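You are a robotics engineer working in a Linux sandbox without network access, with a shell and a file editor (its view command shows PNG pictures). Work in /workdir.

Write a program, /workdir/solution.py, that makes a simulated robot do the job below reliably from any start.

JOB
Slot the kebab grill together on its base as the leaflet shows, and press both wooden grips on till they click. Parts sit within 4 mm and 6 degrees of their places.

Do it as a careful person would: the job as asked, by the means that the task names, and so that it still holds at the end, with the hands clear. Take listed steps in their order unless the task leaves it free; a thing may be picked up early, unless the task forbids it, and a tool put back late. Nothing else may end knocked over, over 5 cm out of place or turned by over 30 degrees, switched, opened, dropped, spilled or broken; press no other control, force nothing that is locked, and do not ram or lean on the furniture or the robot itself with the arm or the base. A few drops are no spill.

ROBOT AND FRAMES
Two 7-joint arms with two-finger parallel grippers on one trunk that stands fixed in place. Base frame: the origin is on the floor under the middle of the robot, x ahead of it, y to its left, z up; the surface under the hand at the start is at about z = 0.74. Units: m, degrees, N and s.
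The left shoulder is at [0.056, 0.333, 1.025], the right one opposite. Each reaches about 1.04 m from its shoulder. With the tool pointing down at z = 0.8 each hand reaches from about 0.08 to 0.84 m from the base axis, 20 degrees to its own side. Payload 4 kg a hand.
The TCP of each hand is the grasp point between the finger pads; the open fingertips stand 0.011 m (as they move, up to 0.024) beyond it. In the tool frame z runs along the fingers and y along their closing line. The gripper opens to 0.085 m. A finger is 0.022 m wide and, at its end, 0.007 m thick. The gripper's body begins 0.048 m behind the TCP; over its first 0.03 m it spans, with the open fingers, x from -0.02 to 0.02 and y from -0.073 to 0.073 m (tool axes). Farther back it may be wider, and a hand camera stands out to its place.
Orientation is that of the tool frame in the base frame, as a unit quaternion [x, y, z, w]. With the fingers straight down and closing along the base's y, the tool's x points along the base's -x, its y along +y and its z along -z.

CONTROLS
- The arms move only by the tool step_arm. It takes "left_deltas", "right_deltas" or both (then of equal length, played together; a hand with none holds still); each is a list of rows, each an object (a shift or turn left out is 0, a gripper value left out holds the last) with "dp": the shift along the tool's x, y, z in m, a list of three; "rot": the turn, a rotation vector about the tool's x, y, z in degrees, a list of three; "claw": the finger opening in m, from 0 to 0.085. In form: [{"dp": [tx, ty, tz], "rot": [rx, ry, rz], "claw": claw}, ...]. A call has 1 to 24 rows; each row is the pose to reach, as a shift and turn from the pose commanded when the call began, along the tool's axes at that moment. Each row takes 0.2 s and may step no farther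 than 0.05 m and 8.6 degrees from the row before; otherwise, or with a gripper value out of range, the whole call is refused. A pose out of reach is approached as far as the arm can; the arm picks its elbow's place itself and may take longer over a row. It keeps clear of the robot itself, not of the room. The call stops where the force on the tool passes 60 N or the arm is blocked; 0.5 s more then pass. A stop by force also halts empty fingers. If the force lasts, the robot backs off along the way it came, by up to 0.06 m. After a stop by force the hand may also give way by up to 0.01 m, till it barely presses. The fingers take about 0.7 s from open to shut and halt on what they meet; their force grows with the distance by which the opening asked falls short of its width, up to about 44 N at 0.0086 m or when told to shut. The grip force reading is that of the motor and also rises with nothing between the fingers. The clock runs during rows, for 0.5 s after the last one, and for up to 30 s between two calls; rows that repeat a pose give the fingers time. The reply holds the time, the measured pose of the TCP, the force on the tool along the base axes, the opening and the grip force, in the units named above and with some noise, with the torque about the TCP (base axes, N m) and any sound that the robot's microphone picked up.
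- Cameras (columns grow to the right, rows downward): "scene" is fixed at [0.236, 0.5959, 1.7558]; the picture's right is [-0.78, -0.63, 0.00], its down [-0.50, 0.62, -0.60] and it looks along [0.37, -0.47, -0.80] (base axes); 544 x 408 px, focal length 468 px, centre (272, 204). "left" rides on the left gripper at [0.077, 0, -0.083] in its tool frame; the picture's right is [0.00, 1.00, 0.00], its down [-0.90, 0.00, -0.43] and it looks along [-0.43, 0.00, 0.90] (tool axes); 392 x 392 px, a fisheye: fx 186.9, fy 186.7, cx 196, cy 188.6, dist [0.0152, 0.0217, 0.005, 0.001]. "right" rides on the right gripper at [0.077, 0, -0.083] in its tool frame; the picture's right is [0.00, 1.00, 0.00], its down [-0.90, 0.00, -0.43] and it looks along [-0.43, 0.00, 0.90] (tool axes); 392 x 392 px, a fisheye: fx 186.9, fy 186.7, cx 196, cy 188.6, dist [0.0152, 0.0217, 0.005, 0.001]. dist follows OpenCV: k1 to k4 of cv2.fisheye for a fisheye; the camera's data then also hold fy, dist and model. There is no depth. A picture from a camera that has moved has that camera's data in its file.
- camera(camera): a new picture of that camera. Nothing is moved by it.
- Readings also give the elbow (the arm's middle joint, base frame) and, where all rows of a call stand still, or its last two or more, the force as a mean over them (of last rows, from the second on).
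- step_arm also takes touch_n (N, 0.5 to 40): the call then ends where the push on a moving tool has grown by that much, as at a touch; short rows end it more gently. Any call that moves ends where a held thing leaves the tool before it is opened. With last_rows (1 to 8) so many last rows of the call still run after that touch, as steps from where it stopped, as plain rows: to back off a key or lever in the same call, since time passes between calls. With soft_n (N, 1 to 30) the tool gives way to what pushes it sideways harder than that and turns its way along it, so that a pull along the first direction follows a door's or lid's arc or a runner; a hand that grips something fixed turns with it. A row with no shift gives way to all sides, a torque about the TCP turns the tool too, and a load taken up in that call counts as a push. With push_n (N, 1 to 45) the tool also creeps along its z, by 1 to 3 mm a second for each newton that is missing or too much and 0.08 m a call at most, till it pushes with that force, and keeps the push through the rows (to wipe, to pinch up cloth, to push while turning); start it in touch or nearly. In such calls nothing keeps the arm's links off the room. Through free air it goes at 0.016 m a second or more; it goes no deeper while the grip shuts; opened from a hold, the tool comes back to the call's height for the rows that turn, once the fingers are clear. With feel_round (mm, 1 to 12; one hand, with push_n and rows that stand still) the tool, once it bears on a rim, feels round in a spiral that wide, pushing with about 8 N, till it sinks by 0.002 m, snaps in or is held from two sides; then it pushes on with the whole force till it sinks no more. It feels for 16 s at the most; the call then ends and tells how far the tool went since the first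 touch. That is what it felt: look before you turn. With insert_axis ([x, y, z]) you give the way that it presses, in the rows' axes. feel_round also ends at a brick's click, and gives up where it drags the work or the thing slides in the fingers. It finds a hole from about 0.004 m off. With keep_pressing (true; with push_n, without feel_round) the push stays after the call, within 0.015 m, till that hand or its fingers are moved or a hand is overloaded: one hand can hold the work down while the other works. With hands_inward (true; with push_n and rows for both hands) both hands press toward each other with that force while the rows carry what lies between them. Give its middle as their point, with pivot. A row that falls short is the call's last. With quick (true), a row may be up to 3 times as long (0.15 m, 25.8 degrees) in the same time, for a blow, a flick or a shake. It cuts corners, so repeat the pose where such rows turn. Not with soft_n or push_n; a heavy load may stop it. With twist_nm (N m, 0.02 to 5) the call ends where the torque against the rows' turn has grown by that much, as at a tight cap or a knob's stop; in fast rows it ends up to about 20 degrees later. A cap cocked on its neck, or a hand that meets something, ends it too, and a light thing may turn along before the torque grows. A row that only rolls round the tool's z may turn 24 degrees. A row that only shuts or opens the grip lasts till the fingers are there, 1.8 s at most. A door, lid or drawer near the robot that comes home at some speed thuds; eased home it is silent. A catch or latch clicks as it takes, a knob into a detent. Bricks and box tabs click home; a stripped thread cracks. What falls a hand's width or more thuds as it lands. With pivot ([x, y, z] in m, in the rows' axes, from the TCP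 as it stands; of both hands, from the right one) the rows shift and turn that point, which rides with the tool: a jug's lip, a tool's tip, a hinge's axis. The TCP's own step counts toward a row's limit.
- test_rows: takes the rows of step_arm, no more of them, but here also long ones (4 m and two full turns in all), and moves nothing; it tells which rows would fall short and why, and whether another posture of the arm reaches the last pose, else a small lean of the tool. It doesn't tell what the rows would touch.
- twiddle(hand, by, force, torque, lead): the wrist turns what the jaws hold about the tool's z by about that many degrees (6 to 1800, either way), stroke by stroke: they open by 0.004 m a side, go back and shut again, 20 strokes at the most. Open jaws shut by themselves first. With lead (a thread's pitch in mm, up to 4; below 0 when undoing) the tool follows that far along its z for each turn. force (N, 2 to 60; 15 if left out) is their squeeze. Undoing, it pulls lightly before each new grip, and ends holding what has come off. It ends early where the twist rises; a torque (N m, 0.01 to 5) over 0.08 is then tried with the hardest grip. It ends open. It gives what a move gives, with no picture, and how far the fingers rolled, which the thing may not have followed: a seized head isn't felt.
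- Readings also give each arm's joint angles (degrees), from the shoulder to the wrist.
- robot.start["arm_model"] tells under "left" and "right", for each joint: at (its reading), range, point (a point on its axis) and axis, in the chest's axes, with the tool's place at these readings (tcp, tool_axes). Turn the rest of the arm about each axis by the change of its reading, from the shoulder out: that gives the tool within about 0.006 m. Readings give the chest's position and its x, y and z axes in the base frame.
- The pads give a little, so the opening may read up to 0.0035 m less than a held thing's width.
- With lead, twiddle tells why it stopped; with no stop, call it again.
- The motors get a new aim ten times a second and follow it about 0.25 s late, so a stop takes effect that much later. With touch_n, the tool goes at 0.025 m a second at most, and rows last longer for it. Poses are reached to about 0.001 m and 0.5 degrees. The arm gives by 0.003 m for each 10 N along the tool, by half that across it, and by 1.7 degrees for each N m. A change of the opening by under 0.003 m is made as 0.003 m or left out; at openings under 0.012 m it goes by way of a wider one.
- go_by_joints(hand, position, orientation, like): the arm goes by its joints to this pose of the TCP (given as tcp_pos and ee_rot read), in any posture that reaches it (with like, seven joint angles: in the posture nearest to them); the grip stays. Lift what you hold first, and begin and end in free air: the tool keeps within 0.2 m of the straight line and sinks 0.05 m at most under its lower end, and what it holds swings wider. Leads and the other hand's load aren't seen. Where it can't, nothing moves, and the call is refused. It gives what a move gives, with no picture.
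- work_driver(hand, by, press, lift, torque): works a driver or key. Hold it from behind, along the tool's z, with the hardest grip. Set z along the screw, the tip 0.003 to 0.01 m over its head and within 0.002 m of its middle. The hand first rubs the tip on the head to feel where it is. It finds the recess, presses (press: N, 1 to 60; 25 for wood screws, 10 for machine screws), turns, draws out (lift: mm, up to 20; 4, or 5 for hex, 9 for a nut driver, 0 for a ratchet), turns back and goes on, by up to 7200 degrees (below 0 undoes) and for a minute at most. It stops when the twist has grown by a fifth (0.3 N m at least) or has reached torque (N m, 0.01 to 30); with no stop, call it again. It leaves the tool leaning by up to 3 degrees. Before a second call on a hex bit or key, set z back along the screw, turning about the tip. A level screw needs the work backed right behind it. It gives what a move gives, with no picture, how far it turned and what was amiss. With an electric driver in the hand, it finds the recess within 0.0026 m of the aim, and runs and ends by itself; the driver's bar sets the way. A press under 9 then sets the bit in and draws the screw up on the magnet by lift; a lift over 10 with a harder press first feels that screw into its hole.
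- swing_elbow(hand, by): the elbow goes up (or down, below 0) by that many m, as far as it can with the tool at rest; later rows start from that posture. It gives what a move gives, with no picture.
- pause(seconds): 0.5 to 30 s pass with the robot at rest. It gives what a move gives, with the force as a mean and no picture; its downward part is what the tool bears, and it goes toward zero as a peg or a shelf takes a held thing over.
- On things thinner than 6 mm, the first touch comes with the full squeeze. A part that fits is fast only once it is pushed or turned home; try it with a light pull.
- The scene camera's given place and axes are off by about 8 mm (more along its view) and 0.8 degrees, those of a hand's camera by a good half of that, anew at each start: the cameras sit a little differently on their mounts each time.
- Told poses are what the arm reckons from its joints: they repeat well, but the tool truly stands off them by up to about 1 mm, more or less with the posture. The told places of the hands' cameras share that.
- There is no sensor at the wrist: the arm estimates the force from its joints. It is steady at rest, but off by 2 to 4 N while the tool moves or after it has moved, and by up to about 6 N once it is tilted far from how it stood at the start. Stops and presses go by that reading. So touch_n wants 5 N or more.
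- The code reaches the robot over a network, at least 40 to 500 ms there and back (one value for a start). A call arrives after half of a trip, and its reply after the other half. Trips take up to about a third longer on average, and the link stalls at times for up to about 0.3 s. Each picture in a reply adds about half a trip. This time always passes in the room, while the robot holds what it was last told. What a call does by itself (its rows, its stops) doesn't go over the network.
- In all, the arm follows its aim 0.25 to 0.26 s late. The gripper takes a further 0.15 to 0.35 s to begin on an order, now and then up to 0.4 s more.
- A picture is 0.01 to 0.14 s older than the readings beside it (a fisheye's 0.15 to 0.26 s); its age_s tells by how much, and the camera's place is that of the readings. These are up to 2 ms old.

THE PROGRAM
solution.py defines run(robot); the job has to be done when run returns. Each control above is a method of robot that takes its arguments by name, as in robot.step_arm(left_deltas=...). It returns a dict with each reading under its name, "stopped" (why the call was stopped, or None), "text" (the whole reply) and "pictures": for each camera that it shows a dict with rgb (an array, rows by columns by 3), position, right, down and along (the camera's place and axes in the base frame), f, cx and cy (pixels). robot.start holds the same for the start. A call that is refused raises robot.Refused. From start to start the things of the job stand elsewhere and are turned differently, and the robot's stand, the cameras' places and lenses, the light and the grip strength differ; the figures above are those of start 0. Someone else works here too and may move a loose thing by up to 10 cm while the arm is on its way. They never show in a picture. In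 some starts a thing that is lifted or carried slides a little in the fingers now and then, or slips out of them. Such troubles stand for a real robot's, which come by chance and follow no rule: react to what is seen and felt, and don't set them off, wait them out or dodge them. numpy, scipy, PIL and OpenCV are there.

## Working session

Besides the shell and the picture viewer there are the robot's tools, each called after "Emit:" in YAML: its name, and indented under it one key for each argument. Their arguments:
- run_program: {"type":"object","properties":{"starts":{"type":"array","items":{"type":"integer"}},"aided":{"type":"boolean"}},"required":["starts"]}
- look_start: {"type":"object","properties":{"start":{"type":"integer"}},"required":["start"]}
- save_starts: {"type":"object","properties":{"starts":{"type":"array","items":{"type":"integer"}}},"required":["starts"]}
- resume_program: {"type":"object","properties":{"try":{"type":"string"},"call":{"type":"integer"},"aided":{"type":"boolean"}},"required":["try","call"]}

Start 0 reads:
time: 0.0
left_tcp_pos: [0.2909, 0.59, 0.9848]
left_ee_rot: [-0.001, 1.0, 0.002, 0.0]
left_ft_force: [0.0, 0.0, 0.0]
left_ft_torque: [0.0, 0.0, 0.0]
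left_finger_gap: 0.0853
left_grip_force: 0.0
left_joint angles: [-54.9, 9.6, -7.4, 108.0, 1.6, 62.3, -133.3]
left_elbow: [0.0961, 0.3903, 1.44]
right_tcp_pos: [0.5229, -0.1443, 1.0035]
right_ee_rot: [-0.001, 1.0, 0.0, 0.0]
right_ft_force: [0.0, 0.0, 0.0]
right_ft_torque: [0.0, 0.0, 0.0]
right_finger_gap: 0.0853
right_grip_force: 0.2
right_joint angles: [1.2, 32.1, -35.4, 76.8, 18.5, 76.7, 143.5]
right_elbow: [0.281, -0.3319, 1.3828]
chest position: [-0.0, -0.0001, 1.0249]
chest axes: [[1.0, -0.0002, 0.0], [0.0002, 1.0, 0.0], [0.0, 0.0, 1.0]]
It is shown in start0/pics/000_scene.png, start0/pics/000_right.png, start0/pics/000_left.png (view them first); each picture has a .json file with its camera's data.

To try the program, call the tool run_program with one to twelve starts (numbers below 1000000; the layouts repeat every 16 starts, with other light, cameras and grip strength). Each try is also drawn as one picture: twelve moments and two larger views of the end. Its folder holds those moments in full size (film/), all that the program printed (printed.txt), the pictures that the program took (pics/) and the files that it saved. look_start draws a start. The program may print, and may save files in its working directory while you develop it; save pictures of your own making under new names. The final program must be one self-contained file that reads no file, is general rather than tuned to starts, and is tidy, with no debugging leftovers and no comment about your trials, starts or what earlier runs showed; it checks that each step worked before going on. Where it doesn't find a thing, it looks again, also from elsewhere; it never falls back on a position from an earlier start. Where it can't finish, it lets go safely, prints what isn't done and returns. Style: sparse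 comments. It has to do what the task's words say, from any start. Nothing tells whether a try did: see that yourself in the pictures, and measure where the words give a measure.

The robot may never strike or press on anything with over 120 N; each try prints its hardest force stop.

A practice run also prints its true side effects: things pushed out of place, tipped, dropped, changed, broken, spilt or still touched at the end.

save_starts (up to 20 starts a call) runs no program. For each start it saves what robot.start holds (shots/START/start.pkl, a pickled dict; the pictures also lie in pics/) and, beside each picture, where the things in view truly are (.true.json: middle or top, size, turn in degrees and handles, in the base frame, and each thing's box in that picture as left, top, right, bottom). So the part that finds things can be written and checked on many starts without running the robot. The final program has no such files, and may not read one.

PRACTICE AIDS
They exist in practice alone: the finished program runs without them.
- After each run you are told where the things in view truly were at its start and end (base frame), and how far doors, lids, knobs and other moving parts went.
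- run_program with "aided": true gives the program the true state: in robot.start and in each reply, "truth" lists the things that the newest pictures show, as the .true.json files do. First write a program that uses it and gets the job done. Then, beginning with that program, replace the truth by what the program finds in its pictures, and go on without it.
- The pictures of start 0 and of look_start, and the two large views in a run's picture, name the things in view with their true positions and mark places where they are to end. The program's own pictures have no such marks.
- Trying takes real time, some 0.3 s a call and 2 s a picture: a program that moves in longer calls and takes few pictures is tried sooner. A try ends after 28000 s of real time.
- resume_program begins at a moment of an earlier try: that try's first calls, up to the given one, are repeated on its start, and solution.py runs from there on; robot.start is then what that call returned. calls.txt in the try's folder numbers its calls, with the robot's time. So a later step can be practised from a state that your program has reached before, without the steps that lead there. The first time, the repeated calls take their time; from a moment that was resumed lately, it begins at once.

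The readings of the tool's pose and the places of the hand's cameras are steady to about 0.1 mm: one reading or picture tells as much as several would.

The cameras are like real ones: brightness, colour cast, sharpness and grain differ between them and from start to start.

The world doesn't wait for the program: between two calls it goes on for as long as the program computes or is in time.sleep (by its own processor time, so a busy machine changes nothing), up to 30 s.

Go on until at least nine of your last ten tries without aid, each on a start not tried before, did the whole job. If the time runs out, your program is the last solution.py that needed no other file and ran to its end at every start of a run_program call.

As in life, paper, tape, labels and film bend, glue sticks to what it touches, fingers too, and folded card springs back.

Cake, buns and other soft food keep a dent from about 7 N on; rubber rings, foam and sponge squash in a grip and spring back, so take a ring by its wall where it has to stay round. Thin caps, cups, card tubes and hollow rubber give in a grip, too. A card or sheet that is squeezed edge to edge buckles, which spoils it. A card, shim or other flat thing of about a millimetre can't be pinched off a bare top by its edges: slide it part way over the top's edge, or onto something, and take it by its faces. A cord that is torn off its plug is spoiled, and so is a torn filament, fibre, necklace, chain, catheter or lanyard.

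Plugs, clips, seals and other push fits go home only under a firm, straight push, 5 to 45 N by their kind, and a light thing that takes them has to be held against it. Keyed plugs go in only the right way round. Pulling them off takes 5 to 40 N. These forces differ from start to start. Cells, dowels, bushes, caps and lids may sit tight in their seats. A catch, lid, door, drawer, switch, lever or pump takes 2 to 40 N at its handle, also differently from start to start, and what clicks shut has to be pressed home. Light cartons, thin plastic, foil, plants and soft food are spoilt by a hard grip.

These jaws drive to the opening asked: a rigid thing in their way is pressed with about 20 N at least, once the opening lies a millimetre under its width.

```bash
cd /workdir; ls -laR . | head -50; cat start0/pics/*.json; nproc; free -g; python3 -V; pip list 2>/dev/null | head -80
```

```text
.:
total 16
drwxr-xr-x  4 agent agent 4096 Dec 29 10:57 .
drwxr-xr-x 22 root  root  4096 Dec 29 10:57 ..
drwxr-xr-x  2 agent agent 4096 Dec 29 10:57 pics
drwxr-xr-x  3 agent agent 4096 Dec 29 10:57 start0

./pics:
total 8
drwxr-xr-x 2 agent agent 4096 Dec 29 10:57 .
drwxr-xr-x 4 agent agent 4096 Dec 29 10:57 ..

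./start0:
total 12
drwxr-xr-x 3 agent agent 4096 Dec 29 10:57 .
drwxr-xr-x 4 agent agent 4096 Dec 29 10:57 ..
drwxr-xr-x 2 agent agent 4096 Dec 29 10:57 pics

./start0/pics:
total 840
drwxr-xr-x 2 agent agent   4096 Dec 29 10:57 .
drwxr-xr-x 3 agent agent   4096 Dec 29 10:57 ..
-rw-r--r-- 1 agent agent    267 Jan  1  1970 000_left.json
-rw-r--r-- 1 agent agent 238252 Jan  1  1970 000_left.png
-rw-r--r-- 1 agent agent    270 Jan  1  1970 000_right.json
-rw-r--r-- 1 agent agent 237381 Jan  1  1970 000_right.png
-rw-r--r-- 1 agent agent    198 Jan  1  1970 000_scene.json
-rw-r--r-- 1 agent agent 358630 Jan  1  1970 000_scene.png
{"position": [0.2133, 0.5902, 1.0675], "right": [-0.0027, 1.0, 0.0037], "down": [0.904, 0.0008, 0.4276], "along": [0.4276, 0.0044, -0.9039], "f": 186.9, "cx": 196.0, "cy": 188.6, "fy": 186.7, "dist": [0.0152, 0.0217, 0.005, 0.001], "model": "fisheye", "age_s": 0.194}{"position": [0.4453, -0.1449, 1.0868], "right": [-0.0017, 1.0, -0.0001], "down": [0.9036, 0.0016, 0.4283], "along": [0.4283, 0.0005, -0.9036], "f": 186.9, "cx": 196.0, "cy": 188.6, "fy": 186.7, "dist": [0.0152, 0.0217, 0.005, 0.001], "model": "fisheye", "age_s": 0.204}{"position": [0.236, 0.5959, 1.7558], "right": [-0.7797, -0.6261, 0.0], "down": [-0.5016, 0.6246, -0.5986], "along": [0.3748, -0.4667, -0.8011], "f": 467.9, "cx": 272.0, "cy": 204.0, "age_s": 0.068}2
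               total        used        free      shared  buff/cache   available
Mem:               3           0           3           0           0           3
Swap:              0           0           0
Python 3.13.15
```

View /workdir/start0/pics/000_scene.png

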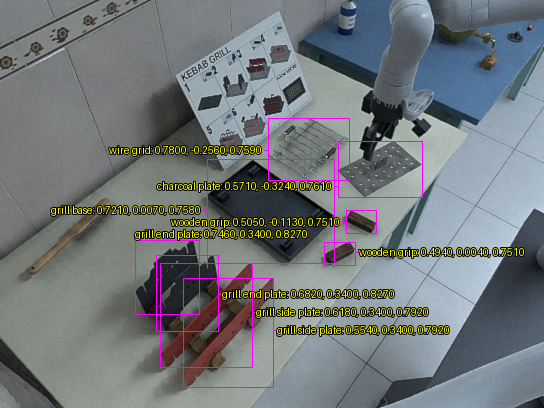

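View /workdir/start0/pics/000_right.png

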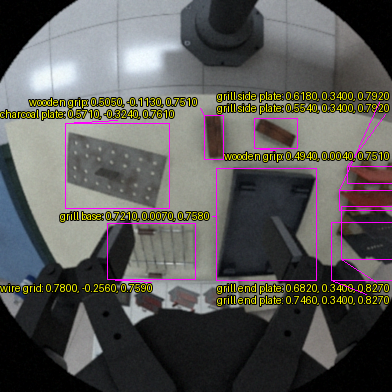

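View /workdir/start0/pics/000_left.png

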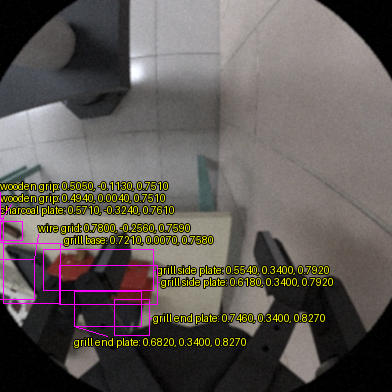

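Emit:
save_starts:
  starts: [0,1,2,3,4,5,6,7,8,9,10,11,12,13,14,15]

```text
shots/0: start.pkl, pics/000_scene.true.json, pics/000_right.true.json, pics/000_left.true.json
shots/1: start.pkl, pics/000_scene.true.json, pics/000_right.true.json, pics/000_left.true.json
shots/2: start.pkl, pics/000_scene.true.json, pics/000_right.true.json, pics/000_left.true.json
shots/3: start.pkl, pics/000_scene.true.json, pics/000_right.true.json, pics/000_left.true.json
shots/4: start.pkl, pics/000_scene.true.json, pics/000_right.true.json, pics/000_left.true.json
shots/5: start.pkl, pics/000_scene.true.json, pics/000_right.true.json, pics/000_left.true.json
shots/6: start.pkl, pics/000_scene.true.json, pics/000_right.true.json, pics/000_left.true.json
shots/7: start.pkl, pics/000_scene.true.json, pics/000_right.true.json, pics/000_left.true.json
shots/8: start.pkl, pics/000_scene.true.json, pics/000_right.true.json, pics/000_left.true.json
shots/9: start.pkl, pics/000_scene.true.json, pics/000_right.true.json, pics/000_left.true.json
shots/10: start.pkl, pics/000_scene.true.json, pics/000_right.true.json, pics/000_left.true.json
shots/11: start.pkl, pics/000_scene.true.json, pics/000_right.true.json, pics/000_left.true.json
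shots/12: start.pkl, pics/000_scene.true.json, pics/000_right.true.json, pics/000_left.true.json
shots/13: start.pkl, pics/000_scene.true.json, pics/000_right.true.json, pics/000_left.true.json
shots/14: start.pkl, pics/000_scene.true.json, pics/000_right.true.json, pics/000_left.true.json
shots/15: start.pkl, pics/000_scene.true.json, pics/000_right.true.json, pics/000_left.true.json
```

```bash
cd /workdir; python3 -c "
import numpy, scipy, cv2, PIL; print(numpy.__version__, scipy.__version__, cv2.__version__, PIL.__version__)
try:
    import matplotlib; print(matplotlib.__version__)
except Exception as e: print(e)
"; python3 -m pip list 2>/dev/null; which gcc g++ cc; ls -R shots | head -40
```

```text
2.3.5 1.16.1 4.12.0 12.3.0
No module named 'matplotlib'
shots:
0
1
10
11
12
13
14
15
2
3
4
5
6
7
8
9

shots/0:
pics
start.pkl

shots/0/pics:
000_left.json
000_left.png
000_left.true.json
000_right.json
000_right.png
000_right.true.json
000_scene.json
000_scene.png
000_scene.true.json

shots/1:
pics
start.pkl

shots/1/pics:
000_left.json
000_left.pngwhich: no gcc in (/usr/local/sbin:/usr/local/bin:/usr/sbin:/usr/bin:/sbin:/bin)
which: no g++ in (/usr/local/sbin:/usr/local/bin:/usr/sbin:/usr/bin:/sbin:/bin)
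which: no cc in (/usr/local/sbin:/usr/local/bin:/usr/sbin:/usr/bin:/sbin:/bin)
```

```bash
cd /workdir; cat shots/0/pics/000_scene.true.json; echo; python3 -c "
import pickle
s=pickle.load(open('shots/0/start.pkl','rb'))
for k,v in s.items():
    if k=='pictures':
        for c,p in v.items(): print(c,{a:(b.shape if hasattr(b,'shape') else b) for a,b in p.items()})
    else: print(k,repr(v))
"
mkdir -p v; python3 -c "
import cv2,numpy as np
ims=[cv2.imread(f'shots/{i}/pics/000_scene.png') for i in range(16)]
for j in range(4):
    a=ims[4*j:4*j+4]
    m=np.vstack([np.hstack(a[:2]),np.hstack(a[2:])])
    cv2.imwrite(f'v/scenes{j}.png',cv2.resize(m,None,fx=1.5,fy=1.5,interpolation=cv2.INTER_CUBIC))
"
```

```text
{"time_s": 0.0, "things": [{"name": "grill base", "centre": [0.721, 0.007, 0.758], "size": [0.3, 0.18, 0.036], "yaw": 177.0, "tilt": 0, "foot_top_z": [0.74, 0.776], "box": [207, 159, 334, 263]}, {"name": "grill end plate", "centre": [0.682, 0.34, 0.827], "size": [0.022, 0.172, 0.15], "yaw": 0.0, "tilt": 0, "foot_top_z": [0.752, 0.902], "box": [156, 255, 218, 331]}, {"name": "grill end plate", "centre": [0.746, 0.34, 0.827], "size": [0.022, 0.172, 0.15], "yaw": 0.0, "tilt": 0, "foot_top_z": [0.752, 0.902], "box": [135, 240, 199, 314]}, {"name": "grill side plate", "centre": [0.554, 0.34, 0.792], "size": [0.28, 0.003, 0.08], "yaw": -90.0, "tilt": 0, "foot_top_z": [0.752, 0.832], "box": [183, 278, 273, 387]}, {"name": "grill side plate", "centre": [0.618, 0.34, 0.792], "size": [0.28, 0.003, 0.08], "yaw": -90.0, "tilt": 0, "foot_top_z": [0.752, 0.832], "box": [160, 263, 252, 367]}, {"name": "charcoal plate", "centre": [0.571, -0.324, 0.761], "size": [0.222, 0.12, 0.042], "yaw": 73.0, "tilt": 0, "foot_top_z": [0.74, 0.782], "box": [338, 141, 422, 197]}, {"name": "wire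 grid", "centre": [0.78, -0.256, 0.759], "size": [0.216, 0.166, 0.039], "yaw": 90.0, "tilt": 0, "foot_top_z": [0.74, 0.779], "box": [268, 118, 349, 180]}, {"name": "wooden grip", "centre": [0.494, 0.004, 0.751], "size": [0.022, 0.076, 0.026], "yaw": 159.0, "tilt": 90, "foot_top_z": [0.74, 0.762], "box": [324, 242, 355, 265]}, {"name": "wooden grip", "centre": [0.505, -0.113, 0.751], "size": [0.022, 0.076, 0.026], "yaw": 96.0, "tilt": 90, "foot_top_z": [0.74, 0.762], "box": [346, 210, 376, 233]}]}
stopped None
text 'time: 0.0\nleft_tcp_pos: [0.2909, 0.59, 0.9848]\nleft_ee_rot: [-0.001, 1.0, 0.002, 0.0]\nleft_ft_force: [0.0, 0.0, 0.0]\nleft_ft_torque: [0.0, 0.0, 0.0]\nleft_finger_gap: 0.0853\nleft_grip_force: 0.0\nleft_joint angles: [-54.9, 9.6, -7.4, 108.0, 1.6, 62.3, -133.3]\nleft_elbow: [0.0961, 0.3903, 1.44]\nright_tcp_pos: [0.5229, -0.1443, 1.0035]\nright_ee_rot: [-0.001, 1.0, 0.0, 0.0]\nright_ft_force: [0.0, 0.0, 0.0]\nright_ft_torque: [0.0, 0.0, 0.0]\nright_finger_gap: 0.0853\nright_grip_force: 0.2\nright_joint angles: [1.2, 32.1, -35.4, 76.8, 18.5, 76.7, 143.5]\nright_elbow: [0.281, -0.3319, 1.3828]\nchest position: [-0.0, -0.0001, 1.0249]\nchest axes: [[1.0, -0.0002, 0.0], [0.0002, 1.0, 0.0], [0.0, 0.0, 1.0]]'
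time 0.0
left_tcp_pos [0.2909, 0.59, 0.9848]
left_ee_rot [-0.001, 1.0, 0.002, 0.0]
left_ft_force [0.0, 0.0, 0.0]
left_ft_torque [0.0, 0.0, 0.0]
left_finger_gap 0.0853
left_grip_force 0.0
left_joint angles [-54.9, 9.6, -7.4, 108.0, 1.6, 62.3, -133.3]
left_elbow [0.0961, 0.3903, 1.44]
right_tcp_pos [0.5229, -0.1443, 1.0035]
right_ee_rot [-0.001, 1.0, 0.0, 0.0]
right_ft_force [0.0, 0.0, 0.0]
right_ft_torque [0.0, 0.0, 0.0]
right_finger_gap 0.0853
right_grip_force 0.2
right_joint angles [1.2, 32.1, -35.4, 76.8, 18.5, 76.7, 143.5]
right_elbow [0.281, -0.3319, 1.3828]
chest position [-0.0, -0.0001, 1.0249]
chest axes [[1.0, -0.0002, 0.0], [0.0002, 1.0, 0.0], [0.0, 0.0, 1.0]]
scene {'position': (3,), 'right': (3,), 'down': (3,), 'along': (3,), 'f': 467.9, 'cx': 272.0, 'cy': 204.0, 'age_s': 0.068, 'rgb': (408, 544, 3)}
right {'position': (3,), 'right': (3,), 'down': (3,), 'along': (3,), 'f': 186.9, 'cx': 196.0, 'cy': 188.6, 'fy': 186.7, 'dist': (4,), 'model': 'fisheye', 'age_s': 0.204, 'rgb': (392, 392, 3)}
left {'position': (3,), 'right': (3,), 'down': (3,), 'along': (3,), 'f': 186.9, 'cx': 196.0, 'cy': 188.6, 'fy': 186.7, 'dist': (4,), 'model': 'fisheye', 'age_s': 0.194, 'rgb': (392, 392, 3)}
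arm_model {'left': {'at': [-54.86, 9.64, -7.39, 108.02, 1.55, 62.3, -133.29], 'range': [[-175.0, 175.0], [-126.0, 126.0], [-175.0, 175.0], [2.0, 145.0], [-175.0, 175.0], [-117.0, 117.0], [-175.0, 175.0]], 'point': [[0.06, 0.33, -0.1284], [0.0556, 0.3331, 0.0], [0.0707, 0.3656, 0.2074], [0.0956, 0.3901, 0.415], [0.2265, 0.5207, 0.3186], [0.2908, 0.5892, 0.2696], [0.2908, 0.5896, 0.1021]], 'axis': [[0.0, 0.0, -1.0], [-0.8177, 0.5756, 0.0], [0.0964, 0.1369, 0.9859], [-0.738, 0.6745, -0.0215], [0.6053, 0.6475, -0.4629], [-0.7296, 0.6838, 0.0025], [-0.0004, 0.0033, -1.0]], 'slides': [False, False, False, False, False, False, False], 'tcp': [0.2908, 0.5901, -0.0399], 'tool_axes': [[-1.0, -0.0025, 0.0004], [-0.0025, 1.0, 0.0033], [-0.0004, 0.0033, -1.0]]}, 'right': {'at': [1.19, 32.14, -35.42, 76.83, 18.51, 76.74, 143.46], 'range': [[-175.0, 175.0], [-126.0, 126.0], [-175.0, 175.0], [2.0, 145.0], [-175.0, 175.0], [-117.0, 117.0], [-175.0, 175.0]], 'point': [[0.06, -0.33, -0.1284], [0.0601, -0.3354, 0.0], [0.1722, -0.3394, 0.1781], [0.2808, -0.332, 0.3582], [0.4404, -0.2058, 0.3124], [0.5231, -0.1442, 0.2881], [0.523, -0.1441, 0.1207]], 'axis': [[0.0, 0.0, 1.0], [-0.0208, 0.9998, 0.0], [-0.5319, -0.0111, -0.8467], [-0.5075, 0.8046, 0.3083], [-0.7812, -0.5806, 0.2292], [-0.5967, 0.8025, -0.0007], [-0.0005, 0.0005, 1.0]], 'slides': [False, False, False, False, False, False, False], 'tcp': [0.5231, -0.1442, -0.0214], 'tool_axes': [[-1.0, -0.0016, -0.0005], [-0.0016, 1.0, -0.0005], [0.0005, -0.0005, -1.0]]}}
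```

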